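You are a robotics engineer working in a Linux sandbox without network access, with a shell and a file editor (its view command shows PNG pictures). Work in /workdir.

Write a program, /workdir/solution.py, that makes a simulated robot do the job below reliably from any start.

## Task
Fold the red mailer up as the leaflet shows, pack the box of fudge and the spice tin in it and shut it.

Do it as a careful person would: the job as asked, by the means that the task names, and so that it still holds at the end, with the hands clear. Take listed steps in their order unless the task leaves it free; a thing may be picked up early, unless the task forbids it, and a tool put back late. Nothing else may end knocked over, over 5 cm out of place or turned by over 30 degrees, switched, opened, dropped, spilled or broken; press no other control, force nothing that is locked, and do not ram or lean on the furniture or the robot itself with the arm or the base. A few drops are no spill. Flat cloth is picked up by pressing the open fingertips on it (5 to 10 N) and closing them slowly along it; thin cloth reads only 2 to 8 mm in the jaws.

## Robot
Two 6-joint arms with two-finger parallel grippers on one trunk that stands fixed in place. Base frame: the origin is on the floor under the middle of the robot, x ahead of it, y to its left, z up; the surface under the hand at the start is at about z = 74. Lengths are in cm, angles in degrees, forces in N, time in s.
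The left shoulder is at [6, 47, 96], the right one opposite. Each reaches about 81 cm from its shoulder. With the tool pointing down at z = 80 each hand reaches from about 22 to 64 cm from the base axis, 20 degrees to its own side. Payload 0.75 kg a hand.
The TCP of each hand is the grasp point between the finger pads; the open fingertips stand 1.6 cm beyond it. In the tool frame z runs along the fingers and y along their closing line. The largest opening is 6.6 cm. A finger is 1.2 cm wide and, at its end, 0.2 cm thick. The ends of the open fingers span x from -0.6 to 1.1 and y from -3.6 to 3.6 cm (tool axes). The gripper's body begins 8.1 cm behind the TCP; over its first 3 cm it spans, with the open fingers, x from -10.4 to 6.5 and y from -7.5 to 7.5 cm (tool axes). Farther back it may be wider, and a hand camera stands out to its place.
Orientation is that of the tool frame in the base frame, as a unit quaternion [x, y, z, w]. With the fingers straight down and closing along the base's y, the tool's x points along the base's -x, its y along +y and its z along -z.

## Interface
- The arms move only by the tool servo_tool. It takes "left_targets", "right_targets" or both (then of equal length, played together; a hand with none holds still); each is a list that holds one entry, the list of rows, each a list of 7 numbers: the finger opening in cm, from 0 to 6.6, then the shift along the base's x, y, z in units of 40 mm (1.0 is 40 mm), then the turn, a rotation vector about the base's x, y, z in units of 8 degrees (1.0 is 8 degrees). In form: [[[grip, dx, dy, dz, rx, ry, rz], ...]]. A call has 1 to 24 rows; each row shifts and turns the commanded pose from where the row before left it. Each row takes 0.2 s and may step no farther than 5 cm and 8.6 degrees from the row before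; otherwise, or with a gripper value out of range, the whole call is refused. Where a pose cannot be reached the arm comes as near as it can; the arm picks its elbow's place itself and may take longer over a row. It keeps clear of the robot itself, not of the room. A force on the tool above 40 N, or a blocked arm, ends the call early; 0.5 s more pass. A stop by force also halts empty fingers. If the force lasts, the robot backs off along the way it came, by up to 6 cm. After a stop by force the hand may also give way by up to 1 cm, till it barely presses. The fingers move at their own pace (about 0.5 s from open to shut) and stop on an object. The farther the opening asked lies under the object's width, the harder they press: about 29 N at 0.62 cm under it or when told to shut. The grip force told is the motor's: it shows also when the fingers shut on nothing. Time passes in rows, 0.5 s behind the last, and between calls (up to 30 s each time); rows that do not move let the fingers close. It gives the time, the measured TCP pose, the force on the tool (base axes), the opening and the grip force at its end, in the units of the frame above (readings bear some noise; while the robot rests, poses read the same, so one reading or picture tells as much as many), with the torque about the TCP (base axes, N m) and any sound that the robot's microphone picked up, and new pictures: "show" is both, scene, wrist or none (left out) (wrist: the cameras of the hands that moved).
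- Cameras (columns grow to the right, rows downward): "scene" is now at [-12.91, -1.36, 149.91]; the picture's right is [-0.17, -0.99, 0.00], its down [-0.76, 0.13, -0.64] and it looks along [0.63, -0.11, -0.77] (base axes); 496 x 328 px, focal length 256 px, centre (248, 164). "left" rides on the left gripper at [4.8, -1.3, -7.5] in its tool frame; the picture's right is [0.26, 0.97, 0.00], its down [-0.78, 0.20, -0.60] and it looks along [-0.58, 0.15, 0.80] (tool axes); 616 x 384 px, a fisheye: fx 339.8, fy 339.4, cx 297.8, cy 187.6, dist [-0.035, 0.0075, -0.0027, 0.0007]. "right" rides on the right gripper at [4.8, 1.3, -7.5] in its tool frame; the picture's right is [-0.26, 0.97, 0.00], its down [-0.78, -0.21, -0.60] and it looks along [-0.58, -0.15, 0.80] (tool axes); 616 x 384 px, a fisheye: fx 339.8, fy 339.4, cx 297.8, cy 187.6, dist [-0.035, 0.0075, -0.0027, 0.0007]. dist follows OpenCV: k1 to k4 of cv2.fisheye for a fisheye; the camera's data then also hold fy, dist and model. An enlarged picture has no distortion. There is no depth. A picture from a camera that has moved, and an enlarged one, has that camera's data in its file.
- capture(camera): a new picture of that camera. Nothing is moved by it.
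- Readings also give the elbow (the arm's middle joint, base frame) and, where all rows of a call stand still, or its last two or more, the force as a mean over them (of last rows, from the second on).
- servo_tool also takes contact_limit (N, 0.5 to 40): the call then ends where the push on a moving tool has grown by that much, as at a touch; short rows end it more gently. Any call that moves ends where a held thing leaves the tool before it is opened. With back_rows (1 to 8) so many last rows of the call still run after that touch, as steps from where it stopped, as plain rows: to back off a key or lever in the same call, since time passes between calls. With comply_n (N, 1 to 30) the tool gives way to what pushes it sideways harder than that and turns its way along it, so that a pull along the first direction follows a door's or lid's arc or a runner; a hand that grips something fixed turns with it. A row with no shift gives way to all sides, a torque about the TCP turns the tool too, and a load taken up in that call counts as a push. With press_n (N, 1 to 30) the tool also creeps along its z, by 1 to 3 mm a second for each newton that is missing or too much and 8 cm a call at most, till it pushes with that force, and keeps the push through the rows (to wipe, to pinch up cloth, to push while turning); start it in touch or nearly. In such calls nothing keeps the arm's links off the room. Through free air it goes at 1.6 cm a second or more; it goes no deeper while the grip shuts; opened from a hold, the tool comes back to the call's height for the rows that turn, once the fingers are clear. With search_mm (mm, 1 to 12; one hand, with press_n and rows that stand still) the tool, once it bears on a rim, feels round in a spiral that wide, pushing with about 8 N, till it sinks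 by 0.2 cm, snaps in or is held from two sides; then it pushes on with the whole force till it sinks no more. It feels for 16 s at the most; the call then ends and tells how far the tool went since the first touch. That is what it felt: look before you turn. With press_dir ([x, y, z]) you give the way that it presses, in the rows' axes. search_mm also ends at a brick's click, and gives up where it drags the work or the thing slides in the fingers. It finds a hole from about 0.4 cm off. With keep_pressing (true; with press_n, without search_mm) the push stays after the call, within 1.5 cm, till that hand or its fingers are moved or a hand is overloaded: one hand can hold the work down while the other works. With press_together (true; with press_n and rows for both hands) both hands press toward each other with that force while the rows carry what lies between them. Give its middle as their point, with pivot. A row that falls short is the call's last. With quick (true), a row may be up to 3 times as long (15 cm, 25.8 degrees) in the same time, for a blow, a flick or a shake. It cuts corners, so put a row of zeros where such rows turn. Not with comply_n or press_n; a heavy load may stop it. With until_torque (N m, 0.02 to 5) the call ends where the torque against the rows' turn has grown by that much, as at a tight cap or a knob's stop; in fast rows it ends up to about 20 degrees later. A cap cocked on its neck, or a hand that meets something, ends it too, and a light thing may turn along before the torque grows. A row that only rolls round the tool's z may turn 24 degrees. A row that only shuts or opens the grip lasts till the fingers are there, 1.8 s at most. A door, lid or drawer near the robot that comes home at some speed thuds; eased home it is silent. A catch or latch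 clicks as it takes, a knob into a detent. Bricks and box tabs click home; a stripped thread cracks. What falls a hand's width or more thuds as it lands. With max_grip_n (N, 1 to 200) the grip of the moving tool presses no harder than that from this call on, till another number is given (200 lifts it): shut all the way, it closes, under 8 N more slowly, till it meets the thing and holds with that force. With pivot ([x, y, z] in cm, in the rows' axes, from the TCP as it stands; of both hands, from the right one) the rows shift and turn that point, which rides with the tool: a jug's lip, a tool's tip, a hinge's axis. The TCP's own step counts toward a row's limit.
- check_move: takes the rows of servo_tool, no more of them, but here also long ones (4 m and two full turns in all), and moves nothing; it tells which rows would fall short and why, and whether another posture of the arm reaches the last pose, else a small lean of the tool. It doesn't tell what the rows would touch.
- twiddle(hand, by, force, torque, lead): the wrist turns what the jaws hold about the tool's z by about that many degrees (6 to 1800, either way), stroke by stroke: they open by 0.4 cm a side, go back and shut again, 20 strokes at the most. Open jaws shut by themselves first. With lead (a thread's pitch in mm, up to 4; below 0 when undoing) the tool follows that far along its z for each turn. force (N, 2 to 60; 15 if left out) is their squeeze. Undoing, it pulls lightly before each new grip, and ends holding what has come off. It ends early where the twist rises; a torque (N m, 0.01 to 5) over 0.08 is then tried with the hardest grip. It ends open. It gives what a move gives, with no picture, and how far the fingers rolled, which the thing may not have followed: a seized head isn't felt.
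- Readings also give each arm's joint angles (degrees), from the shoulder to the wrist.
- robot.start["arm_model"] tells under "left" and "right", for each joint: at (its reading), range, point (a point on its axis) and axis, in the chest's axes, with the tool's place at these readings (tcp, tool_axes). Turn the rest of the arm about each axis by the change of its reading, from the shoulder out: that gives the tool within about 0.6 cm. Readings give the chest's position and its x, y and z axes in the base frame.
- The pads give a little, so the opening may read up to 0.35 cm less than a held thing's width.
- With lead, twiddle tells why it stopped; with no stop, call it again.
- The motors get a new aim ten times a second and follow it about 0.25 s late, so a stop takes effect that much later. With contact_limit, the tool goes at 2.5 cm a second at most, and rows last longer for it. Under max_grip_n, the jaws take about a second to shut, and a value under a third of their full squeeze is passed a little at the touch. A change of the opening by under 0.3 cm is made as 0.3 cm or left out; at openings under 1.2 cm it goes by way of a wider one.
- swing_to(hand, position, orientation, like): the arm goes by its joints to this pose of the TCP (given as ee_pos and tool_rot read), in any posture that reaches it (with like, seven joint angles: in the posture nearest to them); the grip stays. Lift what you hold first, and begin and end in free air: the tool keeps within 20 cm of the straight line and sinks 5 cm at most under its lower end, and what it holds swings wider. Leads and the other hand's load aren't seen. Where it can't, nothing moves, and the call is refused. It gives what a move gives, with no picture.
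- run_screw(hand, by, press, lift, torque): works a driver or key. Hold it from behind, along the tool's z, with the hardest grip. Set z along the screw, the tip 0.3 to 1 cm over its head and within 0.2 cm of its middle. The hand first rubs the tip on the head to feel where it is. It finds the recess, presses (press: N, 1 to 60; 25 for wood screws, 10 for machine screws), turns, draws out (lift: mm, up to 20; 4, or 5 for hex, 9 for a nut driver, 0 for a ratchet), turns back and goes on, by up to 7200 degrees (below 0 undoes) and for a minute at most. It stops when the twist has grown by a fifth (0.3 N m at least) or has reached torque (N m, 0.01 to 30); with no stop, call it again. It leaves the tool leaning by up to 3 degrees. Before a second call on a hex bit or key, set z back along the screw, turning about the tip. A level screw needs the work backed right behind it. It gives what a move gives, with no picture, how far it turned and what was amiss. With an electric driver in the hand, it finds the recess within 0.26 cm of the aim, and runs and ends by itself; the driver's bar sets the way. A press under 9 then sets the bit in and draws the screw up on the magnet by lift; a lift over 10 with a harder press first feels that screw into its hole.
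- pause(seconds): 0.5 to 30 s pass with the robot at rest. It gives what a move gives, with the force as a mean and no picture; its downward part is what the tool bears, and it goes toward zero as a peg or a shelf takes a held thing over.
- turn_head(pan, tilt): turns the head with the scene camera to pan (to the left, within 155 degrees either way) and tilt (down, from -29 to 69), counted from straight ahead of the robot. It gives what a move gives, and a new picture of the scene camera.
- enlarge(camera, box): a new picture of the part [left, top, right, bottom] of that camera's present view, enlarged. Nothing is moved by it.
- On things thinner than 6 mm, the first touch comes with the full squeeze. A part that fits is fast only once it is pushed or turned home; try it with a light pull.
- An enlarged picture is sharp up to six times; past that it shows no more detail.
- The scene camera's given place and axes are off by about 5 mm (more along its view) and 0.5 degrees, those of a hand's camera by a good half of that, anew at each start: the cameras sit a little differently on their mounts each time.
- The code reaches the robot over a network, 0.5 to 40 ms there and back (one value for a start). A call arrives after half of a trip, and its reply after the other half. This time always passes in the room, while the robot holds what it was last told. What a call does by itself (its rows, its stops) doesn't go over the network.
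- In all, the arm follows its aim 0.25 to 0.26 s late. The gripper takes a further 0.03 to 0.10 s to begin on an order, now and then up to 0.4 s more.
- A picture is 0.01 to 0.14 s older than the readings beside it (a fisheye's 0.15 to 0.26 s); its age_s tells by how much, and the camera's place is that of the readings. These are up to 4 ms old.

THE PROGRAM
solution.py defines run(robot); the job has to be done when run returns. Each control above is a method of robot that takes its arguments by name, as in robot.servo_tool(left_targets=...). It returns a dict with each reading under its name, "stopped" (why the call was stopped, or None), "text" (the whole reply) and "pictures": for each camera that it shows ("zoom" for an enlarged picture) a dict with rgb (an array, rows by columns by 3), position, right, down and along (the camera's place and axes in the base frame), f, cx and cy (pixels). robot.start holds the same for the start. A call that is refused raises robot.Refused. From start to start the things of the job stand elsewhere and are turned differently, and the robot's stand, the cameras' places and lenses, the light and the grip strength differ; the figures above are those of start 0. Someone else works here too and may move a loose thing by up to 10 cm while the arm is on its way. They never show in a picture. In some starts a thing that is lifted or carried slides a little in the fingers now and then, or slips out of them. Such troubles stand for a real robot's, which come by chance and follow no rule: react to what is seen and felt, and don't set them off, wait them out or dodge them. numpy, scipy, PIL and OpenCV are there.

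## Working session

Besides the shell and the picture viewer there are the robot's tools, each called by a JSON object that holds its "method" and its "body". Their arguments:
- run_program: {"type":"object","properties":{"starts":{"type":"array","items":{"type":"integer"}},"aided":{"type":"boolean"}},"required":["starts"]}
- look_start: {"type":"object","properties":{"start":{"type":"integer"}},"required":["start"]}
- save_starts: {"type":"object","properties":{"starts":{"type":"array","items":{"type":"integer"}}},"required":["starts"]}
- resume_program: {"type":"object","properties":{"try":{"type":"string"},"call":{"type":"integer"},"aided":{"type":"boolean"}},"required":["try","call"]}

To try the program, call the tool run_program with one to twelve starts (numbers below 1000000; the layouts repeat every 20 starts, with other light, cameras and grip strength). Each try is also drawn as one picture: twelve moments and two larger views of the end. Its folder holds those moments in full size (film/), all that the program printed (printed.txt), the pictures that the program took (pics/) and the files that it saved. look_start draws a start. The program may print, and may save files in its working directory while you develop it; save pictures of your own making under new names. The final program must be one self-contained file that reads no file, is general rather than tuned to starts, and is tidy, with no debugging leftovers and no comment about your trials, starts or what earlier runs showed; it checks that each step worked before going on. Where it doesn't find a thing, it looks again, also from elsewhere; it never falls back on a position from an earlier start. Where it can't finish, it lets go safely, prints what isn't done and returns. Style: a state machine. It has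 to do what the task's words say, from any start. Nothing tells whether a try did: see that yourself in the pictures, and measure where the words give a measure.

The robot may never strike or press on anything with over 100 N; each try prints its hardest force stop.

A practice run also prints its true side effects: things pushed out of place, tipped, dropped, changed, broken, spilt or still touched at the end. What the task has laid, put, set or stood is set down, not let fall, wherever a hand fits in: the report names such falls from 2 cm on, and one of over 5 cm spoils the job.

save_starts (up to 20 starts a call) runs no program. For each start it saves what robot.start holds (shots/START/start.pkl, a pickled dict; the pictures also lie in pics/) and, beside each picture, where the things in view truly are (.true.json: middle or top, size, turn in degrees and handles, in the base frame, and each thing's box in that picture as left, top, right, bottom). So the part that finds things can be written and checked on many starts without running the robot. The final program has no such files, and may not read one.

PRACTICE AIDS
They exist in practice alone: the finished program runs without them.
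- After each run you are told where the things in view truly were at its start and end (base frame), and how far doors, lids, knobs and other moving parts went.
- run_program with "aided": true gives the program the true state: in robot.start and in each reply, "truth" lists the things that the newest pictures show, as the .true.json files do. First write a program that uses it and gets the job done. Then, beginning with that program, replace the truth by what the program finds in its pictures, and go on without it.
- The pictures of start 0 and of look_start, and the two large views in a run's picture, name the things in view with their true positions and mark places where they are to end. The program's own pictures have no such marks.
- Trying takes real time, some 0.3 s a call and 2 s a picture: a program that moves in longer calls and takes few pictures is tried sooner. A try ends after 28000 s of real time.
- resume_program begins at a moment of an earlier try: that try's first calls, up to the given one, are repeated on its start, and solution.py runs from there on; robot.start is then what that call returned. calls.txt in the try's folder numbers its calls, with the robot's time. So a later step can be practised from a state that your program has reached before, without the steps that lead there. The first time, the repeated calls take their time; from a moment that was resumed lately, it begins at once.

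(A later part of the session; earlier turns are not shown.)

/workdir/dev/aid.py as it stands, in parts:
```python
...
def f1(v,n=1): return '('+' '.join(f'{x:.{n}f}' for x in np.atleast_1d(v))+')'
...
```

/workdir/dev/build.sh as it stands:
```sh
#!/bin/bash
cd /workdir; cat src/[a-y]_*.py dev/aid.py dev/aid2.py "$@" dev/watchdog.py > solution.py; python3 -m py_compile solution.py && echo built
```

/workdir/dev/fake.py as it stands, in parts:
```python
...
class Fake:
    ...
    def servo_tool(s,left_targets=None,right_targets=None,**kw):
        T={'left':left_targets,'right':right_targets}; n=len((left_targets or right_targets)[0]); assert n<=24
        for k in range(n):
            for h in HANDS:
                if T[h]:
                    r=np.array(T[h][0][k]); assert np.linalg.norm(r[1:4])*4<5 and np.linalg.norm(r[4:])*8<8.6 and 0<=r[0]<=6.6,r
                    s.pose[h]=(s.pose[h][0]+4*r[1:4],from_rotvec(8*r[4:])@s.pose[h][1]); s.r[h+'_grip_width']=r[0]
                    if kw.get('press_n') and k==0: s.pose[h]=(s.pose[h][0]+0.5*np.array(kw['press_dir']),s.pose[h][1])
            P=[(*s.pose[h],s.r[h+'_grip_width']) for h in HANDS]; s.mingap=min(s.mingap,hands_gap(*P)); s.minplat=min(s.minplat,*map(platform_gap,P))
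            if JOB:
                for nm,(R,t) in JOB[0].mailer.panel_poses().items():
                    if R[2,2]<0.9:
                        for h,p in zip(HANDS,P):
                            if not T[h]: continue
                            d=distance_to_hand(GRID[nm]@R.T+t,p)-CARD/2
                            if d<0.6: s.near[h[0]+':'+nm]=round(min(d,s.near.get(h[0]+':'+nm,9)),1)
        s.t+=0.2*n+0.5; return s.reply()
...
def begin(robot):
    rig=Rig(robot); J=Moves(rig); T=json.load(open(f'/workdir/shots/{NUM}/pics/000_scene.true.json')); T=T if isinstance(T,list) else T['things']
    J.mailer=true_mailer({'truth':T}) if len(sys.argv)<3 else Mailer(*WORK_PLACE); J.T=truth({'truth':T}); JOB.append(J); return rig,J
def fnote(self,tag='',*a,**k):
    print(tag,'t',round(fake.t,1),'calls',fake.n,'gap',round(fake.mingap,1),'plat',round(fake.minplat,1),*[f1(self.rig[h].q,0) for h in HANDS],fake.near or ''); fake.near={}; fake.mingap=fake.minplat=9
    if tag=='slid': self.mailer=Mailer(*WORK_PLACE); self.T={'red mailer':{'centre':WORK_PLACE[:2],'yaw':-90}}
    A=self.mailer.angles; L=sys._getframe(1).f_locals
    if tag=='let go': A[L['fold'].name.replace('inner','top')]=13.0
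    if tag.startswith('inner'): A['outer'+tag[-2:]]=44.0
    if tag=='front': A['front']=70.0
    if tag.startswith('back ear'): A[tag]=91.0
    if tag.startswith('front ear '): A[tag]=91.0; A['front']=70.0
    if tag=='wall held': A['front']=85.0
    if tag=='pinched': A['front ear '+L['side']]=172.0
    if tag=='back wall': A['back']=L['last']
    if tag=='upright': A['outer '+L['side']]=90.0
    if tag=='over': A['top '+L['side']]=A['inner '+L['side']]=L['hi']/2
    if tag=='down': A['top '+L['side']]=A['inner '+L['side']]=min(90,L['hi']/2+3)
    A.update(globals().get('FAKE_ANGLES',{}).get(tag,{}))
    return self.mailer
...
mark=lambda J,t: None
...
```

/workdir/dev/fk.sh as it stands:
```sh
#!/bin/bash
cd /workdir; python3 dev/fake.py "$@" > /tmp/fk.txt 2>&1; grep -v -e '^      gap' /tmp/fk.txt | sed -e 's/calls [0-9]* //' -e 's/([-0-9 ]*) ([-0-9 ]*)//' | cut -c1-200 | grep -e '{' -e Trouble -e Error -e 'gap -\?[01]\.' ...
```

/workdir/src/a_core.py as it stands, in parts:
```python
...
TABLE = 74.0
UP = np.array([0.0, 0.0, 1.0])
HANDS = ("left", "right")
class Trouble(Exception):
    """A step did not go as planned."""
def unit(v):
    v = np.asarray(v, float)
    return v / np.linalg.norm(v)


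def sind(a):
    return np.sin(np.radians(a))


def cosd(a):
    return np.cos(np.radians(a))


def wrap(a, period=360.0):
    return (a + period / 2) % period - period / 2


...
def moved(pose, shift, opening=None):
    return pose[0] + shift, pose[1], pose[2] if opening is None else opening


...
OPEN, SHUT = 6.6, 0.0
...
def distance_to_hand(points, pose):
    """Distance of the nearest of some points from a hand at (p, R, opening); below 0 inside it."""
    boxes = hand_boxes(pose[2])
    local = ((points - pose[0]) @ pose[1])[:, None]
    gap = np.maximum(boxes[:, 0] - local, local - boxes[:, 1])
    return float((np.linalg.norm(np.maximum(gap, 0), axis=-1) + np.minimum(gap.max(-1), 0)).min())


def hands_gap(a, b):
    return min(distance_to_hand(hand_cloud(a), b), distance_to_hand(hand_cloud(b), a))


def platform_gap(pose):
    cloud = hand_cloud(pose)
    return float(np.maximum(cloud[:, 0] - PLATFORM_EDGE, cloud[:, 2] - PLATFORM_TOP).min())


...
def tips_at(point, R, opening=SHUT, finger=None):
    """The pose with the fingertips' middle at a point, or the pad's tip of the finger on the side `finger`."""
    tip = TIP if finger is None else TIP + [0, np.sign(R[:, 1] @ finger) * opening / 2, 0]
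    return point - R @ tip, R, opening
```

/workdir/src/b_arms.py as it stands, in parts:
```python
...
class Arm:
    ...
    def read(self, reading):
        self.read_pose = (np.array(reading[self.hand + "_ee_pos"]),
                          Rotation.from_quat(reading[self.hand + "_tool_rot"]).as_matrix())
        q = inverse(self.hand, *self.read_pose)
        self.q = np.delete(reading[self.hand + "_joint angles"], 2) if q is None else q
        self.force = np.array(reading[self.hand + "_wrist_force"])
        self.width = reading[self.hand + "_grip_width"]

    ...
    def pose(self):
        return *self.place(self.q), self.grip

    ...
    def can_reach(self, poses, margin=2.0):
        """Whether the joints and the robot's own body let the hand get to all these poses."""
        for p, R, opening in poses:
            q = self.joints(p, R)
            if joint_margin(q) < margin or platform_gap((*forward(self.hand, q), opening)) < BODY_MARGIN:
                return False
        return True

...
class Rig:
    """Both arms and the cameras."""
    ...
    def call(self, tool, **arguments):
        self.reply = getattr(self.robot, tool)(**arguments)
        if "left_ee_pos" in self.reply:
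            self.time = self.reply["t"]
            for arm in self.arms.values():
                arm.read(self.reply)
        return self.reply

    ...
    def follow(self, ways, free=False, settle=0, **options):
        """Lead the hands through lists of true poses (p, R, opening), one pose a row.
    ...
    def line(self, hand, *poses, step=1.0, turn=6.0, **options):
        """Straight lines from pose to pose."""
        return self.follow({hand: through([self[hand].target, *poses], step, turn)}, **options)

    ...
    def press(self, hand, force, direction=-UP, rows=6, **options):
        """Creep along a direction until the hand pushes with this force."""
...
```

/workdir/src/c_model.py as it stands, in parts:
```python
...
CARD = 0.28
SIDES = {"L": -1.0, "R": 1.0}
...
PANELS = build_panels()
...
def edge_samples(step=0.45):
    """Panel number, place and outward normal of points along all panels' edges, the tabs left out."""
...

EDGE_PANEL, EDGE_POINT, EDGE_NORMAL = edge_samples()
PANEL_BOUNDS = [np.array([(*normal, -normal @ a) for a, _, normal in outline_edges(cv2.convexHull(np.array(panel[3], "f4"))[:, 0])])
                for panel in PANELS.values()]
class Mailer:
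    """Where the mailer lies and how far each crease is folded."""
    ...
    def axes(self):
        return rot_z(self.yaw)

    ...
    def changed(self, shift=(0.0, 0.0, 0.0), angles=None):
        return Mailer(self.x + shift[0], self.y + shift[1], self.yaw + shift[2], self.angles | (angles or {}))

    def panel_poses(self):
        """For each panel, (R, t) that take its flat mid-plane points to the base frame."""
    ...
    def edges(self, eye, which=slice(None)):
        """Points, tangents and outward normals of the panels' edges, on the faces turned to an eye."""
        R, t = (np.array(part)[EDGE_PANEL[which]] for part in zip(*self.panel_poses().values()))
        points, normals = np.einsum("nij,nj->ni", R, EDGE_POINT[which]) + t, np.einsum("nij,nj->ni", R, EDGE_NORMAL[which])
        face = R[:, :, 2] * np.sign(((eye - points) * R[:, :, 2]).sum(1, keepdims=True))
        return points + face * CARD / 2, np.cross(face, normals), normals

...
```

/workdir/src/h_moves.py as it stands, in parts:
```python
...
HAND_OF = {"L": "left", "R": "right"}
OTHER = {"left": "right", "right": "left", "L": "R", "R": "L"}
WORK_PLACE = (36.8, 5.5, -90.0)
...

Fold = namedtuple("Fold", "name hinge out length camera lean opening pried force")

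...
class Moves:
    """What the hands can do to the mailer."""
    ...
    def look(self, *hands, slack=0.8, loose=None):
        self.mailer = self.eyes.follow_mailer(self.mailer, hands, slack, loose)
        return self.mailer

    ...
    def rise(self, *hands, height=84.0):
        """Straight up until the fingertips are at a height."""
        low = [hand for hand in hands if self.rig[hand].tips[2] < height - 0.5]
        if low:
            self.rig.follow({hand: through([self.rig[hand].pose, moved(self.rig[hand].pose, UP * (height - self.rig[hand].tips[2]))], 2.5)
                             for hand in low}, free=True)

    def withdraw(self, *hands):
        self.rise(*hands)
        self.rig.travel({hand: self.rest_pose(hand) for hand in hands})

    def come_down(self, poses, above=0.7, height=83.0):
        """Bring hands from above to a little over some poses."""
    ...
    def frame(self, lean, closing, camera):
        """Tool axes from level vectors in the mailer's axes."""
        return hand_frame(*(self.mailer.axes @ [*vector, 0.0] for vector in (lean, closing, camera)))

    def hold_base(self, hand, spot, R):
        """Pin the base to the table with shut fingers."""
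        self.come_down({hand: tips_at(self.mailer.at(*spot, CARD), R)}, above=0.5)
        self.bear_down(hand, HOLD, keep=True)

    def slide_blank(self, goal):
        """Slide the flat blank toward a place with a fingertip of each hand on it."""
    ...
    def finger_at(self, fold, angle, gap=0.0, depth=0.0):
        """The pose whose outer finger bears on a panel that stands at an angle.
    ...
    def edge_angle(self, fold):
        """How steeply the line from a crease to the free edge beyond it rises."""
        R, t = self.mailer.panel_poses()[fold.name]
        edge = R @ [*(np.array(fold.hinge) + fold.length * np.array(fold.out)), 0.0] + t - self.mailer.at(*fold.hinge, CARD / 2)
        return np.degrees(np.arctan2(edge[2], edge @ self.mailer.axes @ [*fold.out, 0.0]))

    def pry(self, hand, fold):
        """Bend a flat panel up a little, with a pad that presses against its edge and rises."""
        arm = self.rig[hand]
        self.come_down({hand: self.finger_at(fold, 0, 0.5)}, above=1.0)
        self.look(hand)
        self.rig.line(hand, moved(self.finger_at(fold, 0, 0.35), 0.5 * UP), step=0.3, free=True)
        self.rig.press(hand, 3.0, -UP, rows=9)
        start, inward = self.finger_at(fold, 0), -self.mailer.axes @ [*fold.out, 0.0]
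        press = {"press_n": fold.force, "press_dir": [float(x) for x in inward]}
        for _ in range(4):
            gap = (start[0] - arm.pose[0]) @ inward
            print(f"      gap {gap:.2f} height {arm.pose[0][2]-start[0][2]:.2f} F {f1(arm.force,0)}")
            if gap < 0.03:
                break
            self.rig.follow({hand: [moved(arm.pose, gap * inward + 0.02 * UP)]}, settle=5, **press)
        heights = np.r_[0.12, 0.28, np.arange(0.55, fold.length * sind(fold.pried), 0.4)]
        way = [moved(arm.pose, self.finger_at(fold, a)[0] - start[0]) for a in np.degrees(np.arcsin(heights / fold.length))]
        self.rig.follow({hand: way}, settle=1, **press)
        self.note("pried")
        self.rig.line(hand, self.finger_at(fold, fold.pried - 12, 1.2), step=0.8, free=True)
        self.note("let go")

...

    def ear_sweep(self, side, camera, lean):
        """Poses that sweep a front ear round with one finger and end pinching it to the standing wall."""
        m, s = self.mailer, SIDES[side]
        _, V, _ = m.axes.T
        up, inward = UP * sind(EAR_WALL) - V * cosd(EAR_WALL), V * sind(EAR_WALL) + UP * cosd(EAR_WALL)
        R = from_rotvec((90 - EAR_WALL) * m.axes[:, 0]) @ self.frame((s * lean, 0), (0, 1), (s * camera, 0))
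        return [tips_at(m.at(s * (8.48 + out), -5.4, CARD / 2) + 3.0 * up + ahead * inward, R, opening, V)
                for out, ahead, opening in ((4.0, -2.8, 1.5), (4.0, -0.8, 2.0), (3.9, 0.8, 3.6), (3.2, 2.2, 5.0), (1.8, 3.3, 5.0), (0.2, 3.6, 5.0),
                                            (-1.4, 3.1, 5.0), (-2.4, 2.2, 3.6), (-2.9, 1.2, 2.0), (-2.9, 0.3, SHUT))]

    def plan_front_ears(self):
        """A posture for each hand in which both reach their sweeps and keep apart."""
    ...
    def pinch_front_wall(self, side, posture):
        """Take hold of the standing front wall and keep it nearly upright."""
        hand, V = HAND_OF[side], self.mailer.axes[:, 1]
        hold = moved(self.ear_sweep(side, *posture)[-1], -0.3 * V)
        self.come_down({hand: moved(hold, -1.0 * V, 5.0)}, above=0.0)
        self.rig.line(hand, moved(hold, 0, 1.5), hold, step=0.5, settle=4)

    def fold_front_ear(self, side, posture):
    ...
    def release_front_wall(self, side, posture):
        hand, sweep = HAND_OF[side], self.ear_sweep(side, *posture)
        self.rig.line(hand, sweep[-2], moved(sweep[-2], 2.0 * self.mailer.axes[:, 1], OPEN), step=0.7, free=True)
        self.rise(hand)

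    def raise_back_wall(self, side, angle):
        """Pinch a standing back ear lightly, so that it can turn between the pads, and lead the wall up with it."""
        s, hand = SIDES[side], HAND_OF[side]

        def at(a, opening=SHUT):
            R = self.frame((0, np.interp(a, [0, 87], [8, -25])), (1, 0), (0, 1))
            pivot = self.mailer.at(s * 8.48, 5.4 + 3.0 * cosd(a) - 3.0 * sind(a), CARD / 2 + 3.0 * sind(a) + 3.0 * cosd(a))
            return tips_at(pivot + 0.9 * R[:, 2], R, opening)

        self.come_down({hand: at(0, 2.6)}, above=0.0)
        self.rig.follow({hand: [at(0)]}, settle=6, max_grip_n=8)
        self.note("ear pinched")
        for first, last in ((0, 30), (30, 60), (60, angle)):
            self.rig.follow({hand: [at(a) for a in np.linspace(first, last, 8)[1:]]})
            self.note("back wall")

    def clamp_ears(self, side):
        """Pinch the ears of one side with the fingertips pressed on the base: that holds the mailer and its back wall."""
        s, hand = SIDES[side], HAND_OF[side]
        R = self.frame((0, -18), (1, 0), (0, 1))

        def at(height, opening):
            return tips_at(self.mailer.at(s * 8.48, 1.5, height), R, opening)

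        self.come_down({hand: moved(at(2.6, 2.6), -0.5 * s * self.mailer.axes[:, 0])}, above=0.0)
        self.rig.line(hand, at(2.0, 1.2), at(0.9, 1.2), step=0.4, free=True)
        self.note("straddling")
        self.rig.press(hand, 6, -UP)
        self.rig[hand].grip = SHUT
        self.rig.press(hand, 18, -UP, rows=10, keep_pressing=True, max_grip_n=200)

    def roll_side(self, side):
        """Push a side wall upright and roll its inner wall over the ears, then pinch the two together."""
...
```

```bash
cd /workdir && cat > dev/log.sh <<'EOF'
#!/bin/bash
# log.sh RUNDIR [from-mark]
f=/workdir/runs/$1/log.txt
if [ -n "$2" ]; then sed -n "/MARK $2/,\$p" $f; else cat $f; fi | grep -v -e '^   look' -e '^  File' -e '^ t=[0-9.]*$' -e '^    [a-zA-Z~^(]' -e '^     *[~^]' | cut -c1-${W:-220}
EOF
chmod +x dev/log.sh; for s in 13 20; do echo == $s; dev/log.sh 021_start$s placed; done
```

```text
== 13
#### MARK placed t 61.2 call 37
      gap 0.27 height 0.32 F (-2 2 1)
      gap -0.29 height 0.27 F (-9 4 2)
pried t=80.4 | l (31.45 2.20 4.23) e(0.00 0.00 0.00) F(1 1 -2) g6.56 | r (40.84 2.29 0.52) e(0.52 0.11 -0.02) F(1 1 22) g0.00 || M=(37.6, 5.8, 74.1, -87.0, 0) | front 2.1
let go t=82.4 | l (27.33 2.22 2.82) e(0.00 0.00 0.00) F(1 -4 -1) g6.56
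      gap 0.05 height 0.25 F (-3 4 5)
      gap -0.10 height 0.17 F (-10 8 6)
pried t=95.8 | l (29.71 1.78 3.47) e(0.00 0.00 0.00) F(-10 2 0) g6.60 | r (40.95 2.25 0.51) e(0.63 0.07 -0.03) F(4 2 18) g0.00 || M=(37.7, 5.8, 74.1, -86.0, 0) | front 30.5
let go t=97.2 | l (29.54 2.33 3.28) e(0.00 0.00 0.00) F(2 -4 -1) g6.56 | front 10.9
under the edge t=101.2 | l (28.39 8.46 0.97) e(-0.16 -0.05 0.08) F(-3 2 2) g6.58
lifted t=104.4 | l (30.43 8.55 4.70) e(-1.04 -0.13 -0.45) F(-9 3 2) g6.60 | front 48.0
creased t=108.0 | l (38.39 9.00 4.34) e(-0.23 -0.35 0.38) F(-6 5 4) g6.60 | front 137.1 | front ear L -4.3 | front ear R -4.3
front t=111.3 | l (31.75 8.59 9.90) e(0.00 0.00 0.00) F(-0 0 -3) g6.56 | front 70.6 | front ear L -1.1 | front ear R -1.1
#### MARK front t 112.5 call 81
{'L': (-1, 15), 'R': (-1, 15)}
wall held t=118.1 | l (30.96 11.18 3.14) e(-0.09 -0.10 -0.01) F(-3 3 1) g0.18 | front 84.7
sweep t=125.4 | l (31.31 11.26 3.18) e(0.24 -0.01 0.02) F(0 2 2) g0.19 | r (31.75 -6.20 3.04) e(-0.06 -0.14 -0.06) F(-3 -4 1) g5.03 || M=(38.2, 6.1, 74.2, -84.0, 0) | front ear R 35.8
sweep t=128.0 | r (32.63 -1.69 3.13) e(0.17 -0.27 -0.04) F(-2 -5 0) g5.05 || M=(38.2, 6.0, 74.1, -85.0, 0) | front ear R 127.2
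sweep t=129.4 | r (32.23 -0.17 3.15) e(0.26 -0.23 0.01) F(-1 -4 1) g2.00 || M=(38.0, 5.8, 74.1, -87.0, 0) | front ear R 165.0
pinched t=131.2 | l (31.23 11.17 3.15) e(0.17 -0.10 -0.01) F(-0 2 4) g0.18 | r (32.32 -0.12 3.18) e(0.26 -0.19 0.02) F(-2 -6 1) g0.64 || M=(37.9, 5.7, 74.2, -87.0, 0) | front ear R 172.0
sweep t=139.6 | l (30.32 17.43 3.04) e(-0.21 0.01 -0.06) F(-4 3 1) g4.94 | r (32.41 -0.00 3.18) e(0.34 -0.07 0.02) F(-0 -2 0) g0.62 || M=(38.0, 5.8, 74.2, -87.0, 0) | front ear L 48.8
sweep t=142.2 | l (31.75 13.01 3.05) e(0.00 0.12 -0.13) F(-2 4 0) g4.97 || M=(38.0, 5.8, 74.1, -87.0, 0) | front ear L 126.9
sweep t=143.5 | l (31.55 11.43 3.16) e(0.10 0.07 0.01) F(-1 3 1) g2.00 || M=(37.8, 6.0, 74.1, -85.0, 0) | front ear L 159.4
pinched t=145.3 | l (31.44 11.35 3.14) e(-0.10 -0.02 -0.01) F(-4 4 0) g0.68 || M=(37.9, 5.9, 74.2, -86.0, 0) | front ear L 172.0
front ear R t=148.2 | r (34.27 0.21 9.59) e(0.00 0.00 0.00) F(-0 -0 -3) g6.59 || M=(37.9, 5.8, 74.2, -87.0, 0) | front ear R 103.4
front ear L t=151.2 | l (33.57 11.49 9.84) e(0.00 0.00 0.00) F(0 0 -2) g6.58 | r (34.36 0.29 9.83) e(0.08 0.07 0.23) F(0 1 -1) g6.59 || M=(38.6, 5.6, 74.2, -88.0, 0) | front 71.0 | front ear L 99.4
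#### MARK front ears t 152.3 call 118
      gap -0.05 height 0.23 F (-6 -6 5)
pried t=172.2 | l (40.94 9.76 0.52) e(0.12 -0.01 0.00) F(-4 4 24) g0.00 | r (46.92 -5.02 3.39) e(0.00 0.00 0.00) F(-7 -14 6) g3.34 || M=(39.4, 4.9, 74.1, -87.0, 0) | back ear R 37.5
let go t=173.6 | r (45.52 -6.19 1.29) e(0.00 0.00 0.00) F(5 4 -1) g3.19 | back ear R 15.1
under the edge t=176.4 | r (46.62 -6.01 1.38) e(0.21 -0.20 0.53) F(-5 -6 1) g3.22 | back ear R 12.8
lifted t=179.4 | r (46.59 -3.73 4.39) e(0.26 -0.11 0.61) F(-4 -4 0) g3.20 | back ear R 59.3
creased t=184.0 | r (46.34 2.56 2.15) e(0.22 0.31 0.89) F(-3 -2 2) g3.19 | back ear R 162.8
back ear R t=187.5 | r (46.37 -2.56 9.91) e(0.00 0.00 0.00) F(-1 1 -2) g3.19 | back ear R 86.1
#### MARK ears R t 188.7 call 148
      gap 0.31 height 0.16 F (-2 -2 0)
      gap -0.13 height 0.19 F (-3 -9 3)
pried t=202.6 | r (39.84 -12.22 6.45) e(0.00 0.00 0.00) F(0 -1 -2) g3.19 | inner R -1.6 | top R 3.8
let go t=204.6 | r (39.97 -16.09 3.61) e(0.00 0.00 0.00) F(4 2 -2) g3.19
      gap 0.29 height 0.17 F (-2 -1 2)
      gap -0.08 height 0.18 F (-4 -9 8)
pried t=219.2 | r (39.83 -12.10 6.31) e(0.00 0.00 0.00) F(-1 -1 -1) g3.19
let go t=221.2 | r (40.01 -16.16 3.57) e(0.00 0.00 0.00) F(4 3 -1) g3.19
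      gap 0.09 height 0.16 F (-3 -4 4)
      gap -0.16 height 0.17 F (-6 -10 6)
pried t=235.5 | r (39.91 -11.71 6.48) e(0.00 0.00 0.00) F(-0 -0 -2) g3.19 | top R 4.6
let go t=237.7 | r (40.00 -16.26 3.50) e(0.00 0.00 0.00) F(3 2 -2) g3.19
Traceback (most recent call last):
<run_path>.Trouble: no pry
== 20
#### MARK placed t 65.0 call 38
      gap 0.21 height 0.43 F (-1 1 7)
      gap -0.55 height 0.55 F (-9 5 2)
pried t=83.6 | l (34.00 2.29 4.68) e(0.00 0.00 0.00) F(-0 1 -2) g6.56 | r (40.95 1.95 0.51) e(0.54 0.12 0.00) F(-1 -2 24) g0.00 || M=(36.8, 6.7, 74.1, -88.0, 0) | front 1.2
let go t=86.2 | l (27.32 2.37 2.58) e(0.00 0.00 0.00) F(3 -3 -1) g6.56
      gap 0.03 height 0.43 F (-1 2 1)
      gap -0.25 height 0.40 F (-11 8 7)
pried t=99.3 | l (30.04 1.86 3.83) e(0.00 0.00 0.00) F(-9 1 -2) g6.60 | r (41.18 1.90 0.50) e(0.75 0.06 -0.02) F(2 0 20) g0.00 || M=(37.0, 6.6, 74.1, -87.0, 0) | front 31.1
let go t=100.8 | l (29.58 2.86 3.32) e(0.00 0.00 0.00) F(1 -2 -1) g6.56 || M=(37.0, 6.7, 74.1, -87.0, 0) | front 10.3
under the edge t=104.9 | l (28.89 8.69 1.07) e(0.09 -0.12 0.19) F(-2 3 1) g6.56
lifted t=108.0 | l (31.71 8.88 5.22) e(0.01 0.02 0.04) F(-2 3 1) g6.56 | front 11.6
creased t=111.5 | l (38.90 9.25 4.10) e(-0.00 -0.02 0.14) F(-2 2 1) g6.56
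front t=114.8 | l (31.94 8.86 10.08) e(0.00 0.00 0.00) F(-1 0 -2) g6.56
#### MARK front t 115.9 call 82
{'L': (-1, 15), 'R': (-1, 15)}
wall held t=121.3 | l (31.61 11.32 3.18) e(0.03 -0.12 0.02) F(-1 2 1) g0.00
sweep t=128.5 | r (30.82 -7.01 2.91) e(-0.22 -0.22 -0.18) F(-1 -1 1) g5.00 || M=(36.4, 5.6, 74.2, -88.0, 0)
sweep t=131.0 | r (31.63 -2.42 3.01) e(-0.20 -0.25 -0.16) F(-1 -4 0) g5.00
sweep t=132.4 | r (31.25 -0.86 2.98) e(-0.14 -0.17 -0.15) F(-2 -4 0) g1.94
pinched t=134.1 | r (31.29 -0.85 3.05) e(-0.20 -0.17 -0.10) F(-2 -2 2) g0.00
sweep t=142.6 | l (30.54 16.64 3.04) e(0.03 0.06 -0.07) F(-2 2 1) g5.00 | r (31.39 -0.79 2.99) e(-0.09 -0.11 -0.16) F(-1 -1 2) g0.00
sweep t=145.1 | l (31.60 12.06 3.23) e(0.09 0.07 0.05) F(-1 2 -0) g5.00
sweep t=146.4 | l (31.16 10.48 3.09) e(-0.00 -0.01 -0.06) F(-1 2 1) g2.04
pinched t=148.2 | l (31.32 10.45 3.10) e(0.06 -0.04 -0.06) F(-2 2 1) g0.00
front ear R t=151.0 | r (33.38 -0.98 9.43) e(0.00 0.00 0.00) F(0 -1 -2) g6.60
front ear L t=153.8 | l (33.27 10.63 10.05) e(0.00 0.00 0.00) F(-0 1 -3) g6.60 | r (33.40 -0.93 9.60) e(0.02 0.05 0.17) F(1 1 -1) g6.60
#### MARK front ears t 154.9 call 119
      gap 0.04 height 0.16 F (-4 -5 4)
      gap -0.16 height 0.16 F (-7 -11 5)
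pried t=176.1 | l (39.20 9.48 0.75) e(0.10 0.05 0.01) F(-3 5 23) g0.00 | r (45.18 -5.58 3.33) e(0.00 0.00 0.00) F(-6 -12 5) g3.37 || M=(36.8, 5.3, 74.1, -86.0, 0) | back ear R 37.0
let go t=177.4 | r (43.82 -6.72 1.45) e(0.00 0.00 0.00) F(4 4 -2) g3.20 | back ear R 10.8
under the edge t=180.3 | r (44.83 -6.65 1.40) e(0.18 -0.05 0.57) F(-3 -4 1) g3.23
lifted t=183.4 | r (44.66 -4.47 4.55) e(0.07 -0.12 0.53) F(-4 -4 0) g3.23 || M=(36.9, 5.3, 74.1, -86.0, 0) | back ear R 57.8
creased t=188.0 | r (44.87 1.96 2.59) e(0.40 0.32 1.32) F(-0 -1 2) g3.20 | back ear R 155.5
back ear R t=191.4 | r (44.60 -3.33 10.11) e(0.00 0.00 0.00) F(-0 0 -2) g3.20 | back ear R 82.6
#### MARK ears R t 192.5 call 150
      gap 0.27 height 0.18 F (-2 -2 1)
      gap -0.17 height 0.18 F (-4 -8 5)
pried t=206.2 | r (38.15 -12.48 6.52) e(0.00 0.00 0.00) F(-0 -1 -2) g3.20 | inner R -1.1 | top R 2.8
let go t=208.3 | r (38.40 -16.55 3.56) e(0.00 0.00 0.00) F(3 3 -1) g3.20
      gap 0.17 height 0.16 F (-3 -4 3)
      gap -0.12 height 0.17 F (-5 -10 6)
pried t=222.5 | r (38.32 -12.29 6.46) e(0.00 0.00 0.00) F(-1 -1 -3) g3.20
let go t=224.7 | r (38.35 -16.67 3.55) e(0.00 0.00 0.00) F(3 3 -2) g3.20
      gap 0.14 height 0.19 F (-4 -5 6)
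      gap -0.15 height 0.17 F (-5 -7 3)
pried t=238.7 | r (38.32 -12.46 6.41) e(0.00 0.00 0.00) F(-0 -0 -3) g3.20 | top R 3.5
let go t=240.8 | r (38.31 -16.70 3.74) e(0.00 0.00 0.00) F(3 3 -1) g3.20
Traceback (most recent call last):
<run_path>.Trouble: no pry
```

```bash
cd /workdir && python3 - <<'EOF'
s=open('src/h_moves.py').read()
a=s.index('    def pry(self'); b=s.index('    def ear_sweep')
new='''    def lift_edge(self, hand, fold, last):
        """Set a fingertip on the table beside a panel, press its pad against the edge and rise; says whether the edge came along."""
        arm, first = self.rig[hand], max(0.0, self.edge_angle(fold))
        inward = -self.mailer.axes @ [*fold.out, 0.0]

        def at(angle, gap=0.0):
            return self.finger_at(fold, angle, gap, min(1.3, fold.length * sind(first)))

        self.rig.line(hand, moved(at(first, 0.7), 0.9 * UP), moved(at(first, 0.35), 0.5 * UP), step=0.5, free=True)
        if fold.length * sind(first) < 1.5:
            self.rig.press(hand, 3.0, -UP, rows=9)
        for _ in range(4):
            self.rig.press(hand, fold.force, unit(inward - 0.08 * UP), rows=7)
            gap = (at(first)[0] - arm.pose[0]) @ inward
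            print(f"      gap {gap:.2f} height {arm.pose[0][2]-at(first)[0][2]:.2f} F {f1(arm.force,0)}")
            if gap < 0.05:
                break
        heights = fold.length * sind(first) + np.r_[0.1, 0.25, np.arange(0.5, fold.length * (sind(last) - sind(first)), 0.3)]
        way = [moved(arm.pose, at(a)[0] - at(first)[0]) for a in np.degrees(np.arcsin(heights / fold.length))]
        self.rig.follow({hand: way}, settle=1, press_n=fold.force, press_dir=[float(x) for x in inward])
        print(f"      ahead {(arm.pose[0] - way[-1][0]) @ inward:.2f}")
        self.note("lifted")
        return (arm.pose[0] - way[-1][0]) @ inward < 1.3

    def let_edge_go(self, hand, fold):
        out = self.mailer.axes @ [*fold.out, 0.0]
        arm = self.rig[hand]
        self.rig.line(hand, moved(arm.pose, ((self.finger_at(fold, 0, 0.8)[0] - arm.pose[0]) @ out + 0.8) * out), step=0.8, free=True)
        self.note("let go")

    def get_under(self, hand, fold):
        """Raise a flat panel on a pad; a first lift bends it just enough for the pad to get below its edge."""
        self.come_down({hand: self.finger_at(fold, max(0.0, self.edge_angle(fold)), 0.8)}, above=1.0)
        for _ in range(5):
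            self.look(hand)
            if fold.length * sind(self.edge_angle(fold)) < 0.6:
                self.lift_edge(hand, fold, 36)
            else:
                free = self.rig[hand].offset
                if self.lift_edge(hand, fold, 50):
                    self.rig[hand].offset = free
                    return
            self.let_edge_go(hand, fold)
        raise Trouble(f"could not lift the {fold.name}")

    def lead(self, hand, fold, angle):
        """Push a raised panel on over its crease."""
        depth = min(1.3, fold.length * sind(55) - (self.rig[hand].pose[0] - self.finger_at(fold, 0)[0])[2])
        self.rig.follow({hand: [self.finger_at(fold, a, 0.0, np.interp(a, [55, 80], [max(0.6, depth), 1.3]))
                                for a in (*range(57, int(angle) - 3, 6), angle)]}, settle=2)
        self.note("led")

    def crease(self, hand, fold, angle, seconds):
        """Fold a flat panel well over, hold it there so that the crease sets, and let it come back."""
        self.get_under(hand, fold)
        self.lead(hand, fold, angle)
        self.rig.call("pause", seconds=seconds)
        self.note("held")
        rest = 0.6 * (angle - 13)
        self.rig.follow({hand: [self.finger_at(fold, a, gap, 1.3) for a, gap in
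                                [(a, 0.0) for a in np.arange(angle - 10, rest, -14)] + [(rest, 0.6), (rest, 1.2)]]}, free=True)
        self.rise(hand, height=TABLE + max(10.0, fold.length + 2))

    def raise_side(self, side):
        """Stand an inner wall up, pinch it and draw the outer wall up by it, so that its crease sets."""
        s, hand = SIDES[side], HAND_OF[side]
        fold = Fold("inner " + side, (s * 15.33, -0.3), (s, 0), 6.95, (0, 1), (5 * s, -3), 3.2, 7)
        self.get_under(hand, fold)
        self.lead(hand, fold, 84)

        def at(a, opening=SHUT, height=3.0):
            top = a + 0.55 * (90 - a)
            point = self.mailer.at(s * (8.83 + 6.5 * cosd(a) + 0.69 * cosd(top)), -0.6, CARD / 2 + 6.5 * sind(a) + 0.69 * sind(top) + height)
            return tips_at(point, self.frame((0, -8), (1, 0), (0, 1)), opening)

        out = s * self.mailer.axes[:, 0]
        self.rig.line(hand, moved(at(0, 2.0), -0.7 * out), at(0), step=0.7, settle=3)
        self.note("inner wall pinched")
        for angles in (np.arange(2, 30, 4), np.arange(31, 60, 5), np.arange(62, 90, 5)):
            self.rig.follow({hand: [at(a) for a in angles]})
            self.note("drawn")
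        self.rig.call("pause", seconds=8)
        self.rig.follow({hand: [at(a) for a in np.arange(80, 52, -7)]})
        self.rig.line(hand, at(55, 4.0), at(55, 5.0, 8.0), step=1.5, free=True)
        self.note("side raised")

'''
s=s[:a]+new+s[b:]
s=s.replace("lean opening pried force","lean opening force")
a=s.index('    def raise_back_wall'); b=s.index('    def clamp_ears')
s=s[:a]+'''    def back_ear_pinch(self, side, angle, opening=SHUT):
        """The pose that has a back ear between the fingertips when the back wall stands at an angle."""
        R = self.frame((0, np.interp(angle, [0, 87], [8, -25])), (1, 0), (0, 1))
        pivot = self.mailer.at(SIDES[side] * 8.48, 5.4 + 3.0 * (cosd(angle) - sind(angle)), CARD / 2 + 3.0 * (sind(angle) + cosd(angle)))
        return tips_at(pivot + 0.9 * R[:, 2], R, opening)

    def raise_back_wall(self, side, angle):
        """Pinch a standing back ear lightly, so that it can turn between the pads, and lead the wall up with it."""
        hand = HAND_OF[side]
        self.come_down({hand: self.back_ear_pinch(side, 0, 2.6)}, above=0.0)
        self.rig.follow({hand: [self.back_ear_pinch(side, 0)]}, settle=6, max_grip_n=12)
        self.note("ear pinched")
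        for first, last in ((0, 30), (30, 68), (68, angle)):
            if first == 68:
                self.rise(OTHER[hand], height=90.0)
            self.rig.follow({hand: [self.back_ear_pinch(side, a) for a in np.linspace(first, last, 8)[1:]]})
            self.note("back wall")

'''+s[b:]
open('src/h_moves.py','w').write(s)
open('dev/e10.py','w').write('''
WALL=3500; VERBOSE=0
LEAN=18
def place(J):
    for k in range(3):
        m=J.mailer
        if np.hypot(m.x-WORK_PLACE[0],m.y-WORK_PLACE[1])<1.0 and abs(wrap(m.yaw-WORK_PLACE[2]))<4: break
        J.slide_blank(Mailer(*WORK_PLACE)); J.withdraw(*HANDS); J.note('slid')
        t=J.T['red mailer']; J.mailer=Mailer(*t['centre'][:2],t['yaw']); J.look(slack=1.2)
def front(J):
    J.hold_base('right',(4.5,3.3),J.frame((28,0),(0,1),(-1,0))); J.look()
    J.crease('left',Fold('front',(-2.8,-5.4),(0,-1),6.5,(1,0),(-8,-4),OPEN,9),142,30); J.note('front',['left']); J.look()
def ear(J,side):
    s=SIDES[side]; hand=HAND_OF[side]
    J.crease(hand,Fold('back ear '+side,(s*8.48,7.4),(s,0),4.97,(0,-1),(10*s,0),3.2,6),171,3); J.note('back ear '+side,[hand]); J.look()
def front_ears(J):
    P=J.plan_front_ears(); print(P)
    J.pinch_front_wall('L',P['L']); J.note('wall held'); J.rise('right'); J.look()
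    J.fold_front_ear('R',P['R'])
    J.release_front_wall('L',P['L']); J.look()
    J.fold_front_ear('L',P['L'])
    J.release_front_wall('R',P['R']); J.note('front ear R'); J.release_front_wall('L',P['L']); J.note('front ear L'); J.look(slack=1.2)
def swap(J,*a):
    J.withdraw(*HANDS); J.hold_base(*a); J.look()
def back(J):
    J.raise_back_wall('L',87); J.look()
    J.clamp_ears('R'); J.note('clamped',['right'])
def side(J,side):
    h=HAND_OF[side]
    J.rig.follow({h:[moved(J.rig[h].target,0,2.0)]},settle=3,max_grip_n=200); J.rise(h,height=88); J.note('released')
    J.look(); J.raise_side(side); J.look()
def side2(J):
    J.rig.press('left',16,-UP,rows=12,keep_pressing=True); J.note('held'); side(J,'R')
STEPS=[('placed',place),('front',front),('front ears',front_ears),
  ('ear R',lambda J:(swap(J,'left',(-4.5,2.4),J.frame((-28,0),(0,1),(1,0))),ear(J,'R'))),
  ('ear L',lambda J:(swap(J,'right',(3.6,1.6),J.frame((24,0),(0,1),(-1,0))),ear(J,'L'))),('back',back),
  ('side L',lambda J:side(J,'L')),('roll L',lambda J:J.roll_side('L')),('side R',side2),('roll R',lambda J:J.roll_side('R'))]
def run(robot):
    rig,J=begin(robot)
    for k in range(getattr(J,'done',0),len(STEPS)):
        STEPS[k][1](J); J.done=k+1; mark(J,STEPS[k][0])
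''')
s=open('dev/fake.py').read()
s=s.replace("    if tag.startswith('inner'): A['outer'+tag[-2:]]=44.0\n","    if tag=='side raised': A['outer '+L['side']]=50.0; A['top '+L['side']]=A['inner '+L['side']]=10.0\n")
s=s.replace("A['front']=70.0","A['front']=80.0")
s=s.replace("+0.5*np.array(kw['press_dir'])","+(0.5 if n in (6,9,7,12,10) and not np.any(r[1:]) else 0)*np.array(kw['press_dir'])")
open('dev/fake.py','w').write(s)
s=open('dev/fk.sh').read().replace("-e '^      gap'","-e '^      [ga]'")
open('dev/fk.sh','w').write(s)
EOF
dev/build.sh dev/e10.py && dev/fk.sh 13 x | grep -v -e '^sweep' -e '^pinched' -e '^front ear' | cut -c1-170
```

```text
built
led t 37.1 gap 1.6 plat 5.8  
front t 70.3 gap 1.6 plat 7.2  
{'L': (-1, 15), 'R': (-1, 15)}
wall held t 75.0 gap 4.8 plat 4.7  {'l:front': -0.7, 'l:front ear L': -0.1}
led t 143.1 gap 0.5 plat 9  
back ear R t 149.5 gap 0.5 plat 9  
lifted t 173.8 gap 4.8 plat 9  {'r:front ear R': 0.2}
led t 189.6 gap 1.2 plat 9  
back ear L t 196.0 gap 1.2 plat 9  
ear pinched t 206.2 gap 4.0 plat 9  {'l:back ear L': -0.2}
back wall t 208.3 gap 2.9 plat 9  {'l:back ear L': -0.2}
back wall t 210.4 gap 2.5 plat 7.5  {'l:back ear L': -0.2}
back wall t 214.6 gap 2.5 plat 5.3  {'r:lid': -0.2, 'r:back ear R': -0.9, 'r:front ear R': 0.2, 'r:wing R': -0.5, 'l:back ear L': -0.2, 'l:front ear L': 0.3}
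straddling t 227.2 gap 1.5 plat 5.0  {'r:flap': -0.4, 'r:back ear R': 0.4, 'r:front ear R': 0.4}
clamped t 231.4 gap 2.0 plat 5.0  {'r:back ear R': -0.2, 'r:front ear R': -0.2}
released t 234.6 gap 2.0 plat 5.0  {'l:back ear L': -0.2, 'l:front ear L': 0.3}
led t 258.5 gap 9 plat 5.0  {'l:wing L': 0.6}
inner wall pinched t 260.8 gap 8.1 plat 5.0  {'l:wing L': 0.6}
upright t 285.5 gap 7.9 plat 5.0  {'l:inner L': -0.5}
over t 287.0 gap 5.6 plat 5.0  {'l:inner L': -0.6}
over t 289.1 gap 4.0 plat 5.0  {'l:inner L': -0.9}
down t 291.2 gap 3.2 plat 5.0  {'l:inner L': -0.7, 'l:outer L': 0.2}
down t 293.1 gap 1.5 plat 5.0  {'l:outer L': 0.2, 'l:inner L': -0.6, 'l:top L': 0.2}
deep t 294.2 gap 1.6 plat 5.0  {'l:outer L': 0.2, 'l:top L': 0.2, 'l:inner L': 0.3, 'l:back ear L': 0.5, 'l:front ear L': 0.5}
rolled t 296.1 gap 2.0 plat 5.0  {'l:back ear L': -0.1, 'l:front ear L': -0.2, 'l:outer L': -0.5, 'l:top L': -0.5, 'l:inner L': -0.5}
held t 299.0 gap 2.0 plat 5.0  {'l:back ear L': -0.2, 'l:front ear L': -0.2, 'l:outer L': -0.5, 'l:top L': -0.5, 'l:inner L': -0.5}
released t 302.4 gap 2.0 plat 5.0  {'r:back ear R': -0.2, 'r:front ear R': -0.2}
led t 326.1 gap 8.7 plat 5.1  {'r:wing R': 0.6}
inner wall pinched t 328.4 gap 8.1 plat 5.1  {'r:wing R': 0.6}
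upright t 353.1 gap 7.7 plat 5.1  {'r:inner R': -0.5}
over t 354.6 gap 5.6 plat 5.1  {'r:inner R': -0.6}
over t 356.7 gap 4.0 plat 5.1  {'r:inner R': -0.9}
down t 358.8 gap 2.4 plat 5.1  {'r:inner R': -0.7, 'r:outer R': 0.2}
down t 360.7 gap 1.5 plat 5.1  {'r:outer R': 0.2, 'r:inner R': -0.6, 'r:top R': 0.2}
deep t 361.8 gap 1.6 plat 5.1  {'r:outer R': 0.2, 'r:top R': 0.2, 'r:inner R': 0.3, 'r:back ear R': 0.5, 'r:front ear R': 0.5}
rolled t 363.7 gap 2.0 plat 5.1  {'r:back ear R': -0.1, 'r:front ear R': -0.2, 'r:outer R': -0.5, 'r:top R': -0.5, 'r:inner R': -0.5}
rolled t 363.7 calls 154 gap 2.0 plat 5.1 (51 33 102 -10 40 -122) (58 46 74 -8 55 -117) {'r:back ear
```

```bash
cd /workdir && cat >> src/c_model.py <<'EOF'

    def clearance(self, poses, panels=None):
        """How near a hand comes, in any of some poses, to the panels that stand up."""
        points = [PANEL_GRID[name] @ R.T + t for name, (R, t) in self.panel_poses().items()
                  if R[2, 2] < 0.95 and (panels is None or name in panels)]
        return min(distance_to_hand(np.concatenate(points), pose) for pose in poses) - CARD / 2 if points else np.inf
EOF
python3 - <<'EOF'
s=open('/workdir/src/c_model.py').read()
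s=s.replace('''EDGE_PANEL, EDGE_POINT, EDGE_NORMAL = edge_samples()
''','''def outline_grid(outline, step=0.8):
    """Points spread over a panel and along its edges."""
    outline = np.array(outline, "f4")
    grid = np.stack(np.meshgrid(*[np.linspace(a, b, 2 + int((b - a) / step)) for a, b in zip(outline.min(0), outline.max(0))]), -1)
    inside = [p for p in grid.reshape(-1, 2).tolist() if cv2.pointPolygonTest(outline, p, True) > -0.01]
    return np.pad(np.concatenate([inside, outline]), ((0, 0), (0, 1)))


EDGE_PANEL, EDGE_POINT, EDGE_NORMAL = edge_samples()
PANEL_GRID = {name: outline_grid(panel[3]) for name, panel in PANELS.items()}
''')
open('/workdir/src/c_model.py','w').write(s)
EOF
cat > dev/off.py <<'EOF'
# offline helper: Moves on a nominal robot
import glob,pickle,itertools,sys,json
exec(''.join(open(f).read() for f in sorted(glob.glob('/workdir/src/[a-y]_*.py'))))
np.set_printoptions(precision=2,suppress=True,linewidth=200)
class R0: start=pickle.load(open('/workdir/shots/0/start.pkl','rb'))
rig=Rig(R0); J=Moves(rig); J.mailer=Mailer(*WORK_PLACE)
EOF
cat > /tmp/s1.py <<'EOF'
exec(open('/workdir/dev/off.py').read())
A={'front':80,'front ear L':100,'front ear R':100,'back ear L':90,'back ear R':90}
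f=Fold('back ear L',(-8.48,7.4),(-1,0),4.97,(0,-1),(-10,0),3.2,6)
ear=[J.finger_at(f,a,0,1.3) for a in (120,171)]; ear.append(moved(ear[-1],3*UP))
rs=[J.back_ear_pinch('L',a) for a in (0,30,50,68)]
Ms=[J.mailer.changed(angles=A|{'back':a}) for a in (0,45,58,68)]
out=[]
for u,v,lu,lv,c,cam in itertools.product((1.5,2.5,3.5),(0.6,1.6,2.6),(10,17,24),(0,-10,-20),(0,45,90,135),(1,-1)):
    R=J.frame((lu,lv),(cosd(c),sind(c)),(-cam*sind(c),cam*cosd(c))); p=tips_at(J.mailer.at(u,v,CARD),R)
    if not rig['right'].can_reach([p],8): continue
    g=min(hands_gap(p,q) for q in rs)
    if g<0.8: continue
    cl=min(m.clearance([p]) for m in Ms)
    if cl<0.3: continue
    out.append((round(min(g,cl+0.5),2),round(g,1),round(cl,1),round(min(hands_gap(p,q) for q in ear),1),u,v,lu,lv,c,cam))
for o in sorted(out,reverse=True)[:22]: print(o)
EOF
python3 /tmp/s1.py
```

```text
(0.83, 0.8, 0.6, -1.1, 3.5, 0.6, 17, 0, 135, -1)
```

```bash
cd /workdir && sed -i 's/np.interp(angle, \[0, 87\], \[8, -25\])/np.interp(angle, [0, 62, 87], [10, -5, -25])/' src/h_moves.py && cat > /tmp/s1.py <<'EOF'
exec(open('/workdir/dev/off.py').read())
A={'front':80,'front ear L':100,'front ear R':100,'back ear L':90,'back ear R':90}
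f=Fold('back ear L',(-8.48,7.4),(-1,0),4.97,(0,-1),(-10,0),3.2,6)
ear=[J.finger_at(f,a,0,1.3) for a in (120,171)]; ear.append(moved(ear[-1],3*UP))
rs=[J.back_ear_pinch('L',a) for a in (0,30,50,62)]
Ms=[J.mailer.changed(angles=A|{'back':a}) for a in (0,45,62)]
out=[]
for u,v,lu,lv,c,cam in itertools.product((2.5,3.3,4.0),(0,0.8,1.6),(10,17,24,30),(0,-8,-16),(0,30,60,90,120,150),(1,-1)):
    R=J.frame((lu,lv),(cosd(c),sind(c)),(-cam*sind(c),cam*cosd(c))); p=tips_at(J.mailer.at(u,v,CARD),R)
    if not rig['right'].can_reach([p],8): continue
    g=min(hands_gap(p,q) for q in rs)
    if g<0.8: continue
    cl=min(m.clearance([p]) for m in Ms)
    if cl<0.3: continue
    out.append((round(min(g,cl+0.5),2),round(g,1),round(cl,1),round(min(hands_gap(p,q) for q in ear),1),u,v,lu,lv,c,cam,round(platform_gap(p),1)))
for o in sorted(out,reverse=True)[:26]: print(o)
EOF
python3 /tmp/s1.py
```

```text
(1.5, 2.1, 1.0, 2.0, 2.5, 0, 10, -16, 0, 1, 3.8)
(1.37, 2.1, 0.9, 2.0, 3.3, 0, 10, -16, 0, 1, 3.8)
(1.33, 1.4, 0.8, 1.2, 3.3, 0.8, 10, -16, 0, 1, 4.6)
(1.33, 1.4, 0.8, 1.2, 2.5, 0.8, 10, -16, 0, 1, 4.6)
(1.29, 1.4, 0.8, -0.1, 2.5, 1.6, 17, -8, 30, 1, 7.8)
(1.24, 1.5, 0.7, -1.0, 4.0, 1.6, 10, -8, 120, 1, 12.3)
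(1.2, 1.2, 0.7, -0.7, 3.3, 0.8, 17, 0, 120, 1, 13.0)
(1.17, 1.5, 0.7, -0.5, 2.5, 0.8, 24, 0, 120, 1, 13.0)
(1.07, 1.3, 0.6, -0.5, 2.5, 1.6, 24, 0, 120, 1, 13.8)
(1.04, 2.2, 0.5, 2.1, 2.5, 0, 17, -16, 0, 1, 3.8)
(1.02, 1.8, 0.5, -0.7, 3.3, 1.6, 17, -8, 120, 1, 12.3)
(1.0, 1.4, 0.5, -0.9, 2.5, 1.6, 17, -8, 120, 1, 12.3)
(1.0, 1.0, 0.5, -1.2, 3.3, 0.8, 17, 0, 120, -1, 12.6)
(0.97, 1.0, 0.8, -0.7, 3.3, 0.8, 10, 0, 30, 1, 8.8)
(0.96, 1.6, 0.5, -0.0, 4.0, 1.6, 10, -8, 30, 1, 7.7)
(0.96, 1.4, 0.5, -0.1, 2.5, 0.8, 24, 0, 60, 1, 12.8)
(0.95, 1.6, 0.4, -0.6, 4.0, 0.8, 10, 0, 30, 1, 8.8)
(0.93, 0.9, 0.7, -1.0, 4.0, 0.8, 10, 0, 120, 1, 13.1)
(0.9, 2.1, 0.4, 0.3, 3.3, 1.6, 17, -8, 30, 1, 7.8)
(0.9, 1.4, 0.4, 1.3, 2.5, 0.8, 17, -16, 0, 1, 4.6)
(0.9, 0.9, 0.8, -0.4, 3.3, 1.6, 10, -8, 30, 1, 7.7)
(0.89, 0.9, 0.5, -0.7, 3.3, 1.6, 17, -8, 120, -1, 11.3)
(0.88, 1.7, 0.4, -0.5, 4.0, 0.8, 17, 0, 120, 1, 13.0)
(0.88, 1.7, 0.4, -0.7, 4.0, 0.8, 17, 0, 120, -1, 12.6)
(0.88, 1.5, 0.4, -1.1, 2.5, 0, 17, 0, 120, 1, 12.2)
(0.87, 0.9, 1.0, -0.8, 4.0, 1.6, 10, 0, 30, 1, 9.6)
```

```bash
cd /workdir && sed -i "s/(3.6,1.6),J.frame((24,0),(0,1),(-1,0))/(2.9,0.7),J.frame((11,-15),(1,0),(0,1))/; s/(-4.5,2.4),J.frame((-28,0),(0,1),(1,0))/(-4.0,2.0),J.frame((-14,-10),(1,0),(0,1))/; s/(s\*8.48,7.4)/(s*8.48,7.2)/" dev/e10.py && sed -i 's/((0, 30), (30, 68), (68, angle))/((0, 30), (30, 62), (62, angle))/; s/if first == 68/if first == 62/' src/h_moves.py && dev/build.sh dev/e10.py && dev/fk.sh 13 x | grep -v -e '^sweep' -e '^pinched' -e '^front ear' | cut -c1-170 | sed -n '4,18p'
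```

```text
built
wall held t 75.0 gap 4.8 plat 4.7  {'l:front': -0.7, 'l:front ear L': -0.1}
lifted t 134.2 gap 3.5 plat 7.0  {'l:front ear L': 0.3}
led t 150.0 gap 0.9 plat 7.0  
back ear R t 156.4 gap 0.9 plat 7.0  
lifted t 193.1 gap 3.2 plat 4.6  {'l:front ear L': 0.3}
led t 208.9 gap 0.9 plat 4.6  
back ear L t 215.3 gap 0.9 plat 4.6  
ear pinched t 225.5 gap 4.0 plat 4.6  {'l:back ear L': -0.2}
back wall t 227.6 gap 3.4 plat 4.6  {'l:back ear L': -0.2}
back wall t 229.7 gap 1.3 plat 4.6  {'l:back ear L': -0.2}
back wall t 233.9 gap 0.8 plat 4.6  {'l:back ear L': -0.2, 'l:front ear L': 0.3}
straddling t 238.6 gap 1.5 plat 5.0  {'r:back ear R': 0.4, 'r:front ear R': 0.4}
clamped t 242.8 gap 2.0 plat 5.0  {'r:back ear R': -0.2, 'r:front ear R': -0.2}
released t 246.0 gap 2.0 plat 5.0  {'l:back ear L': -0.2, 'l:front ear L': 0.3}
led t 269.9 gap 9 plat 5.0  {'l:wing L': 0.6}
```

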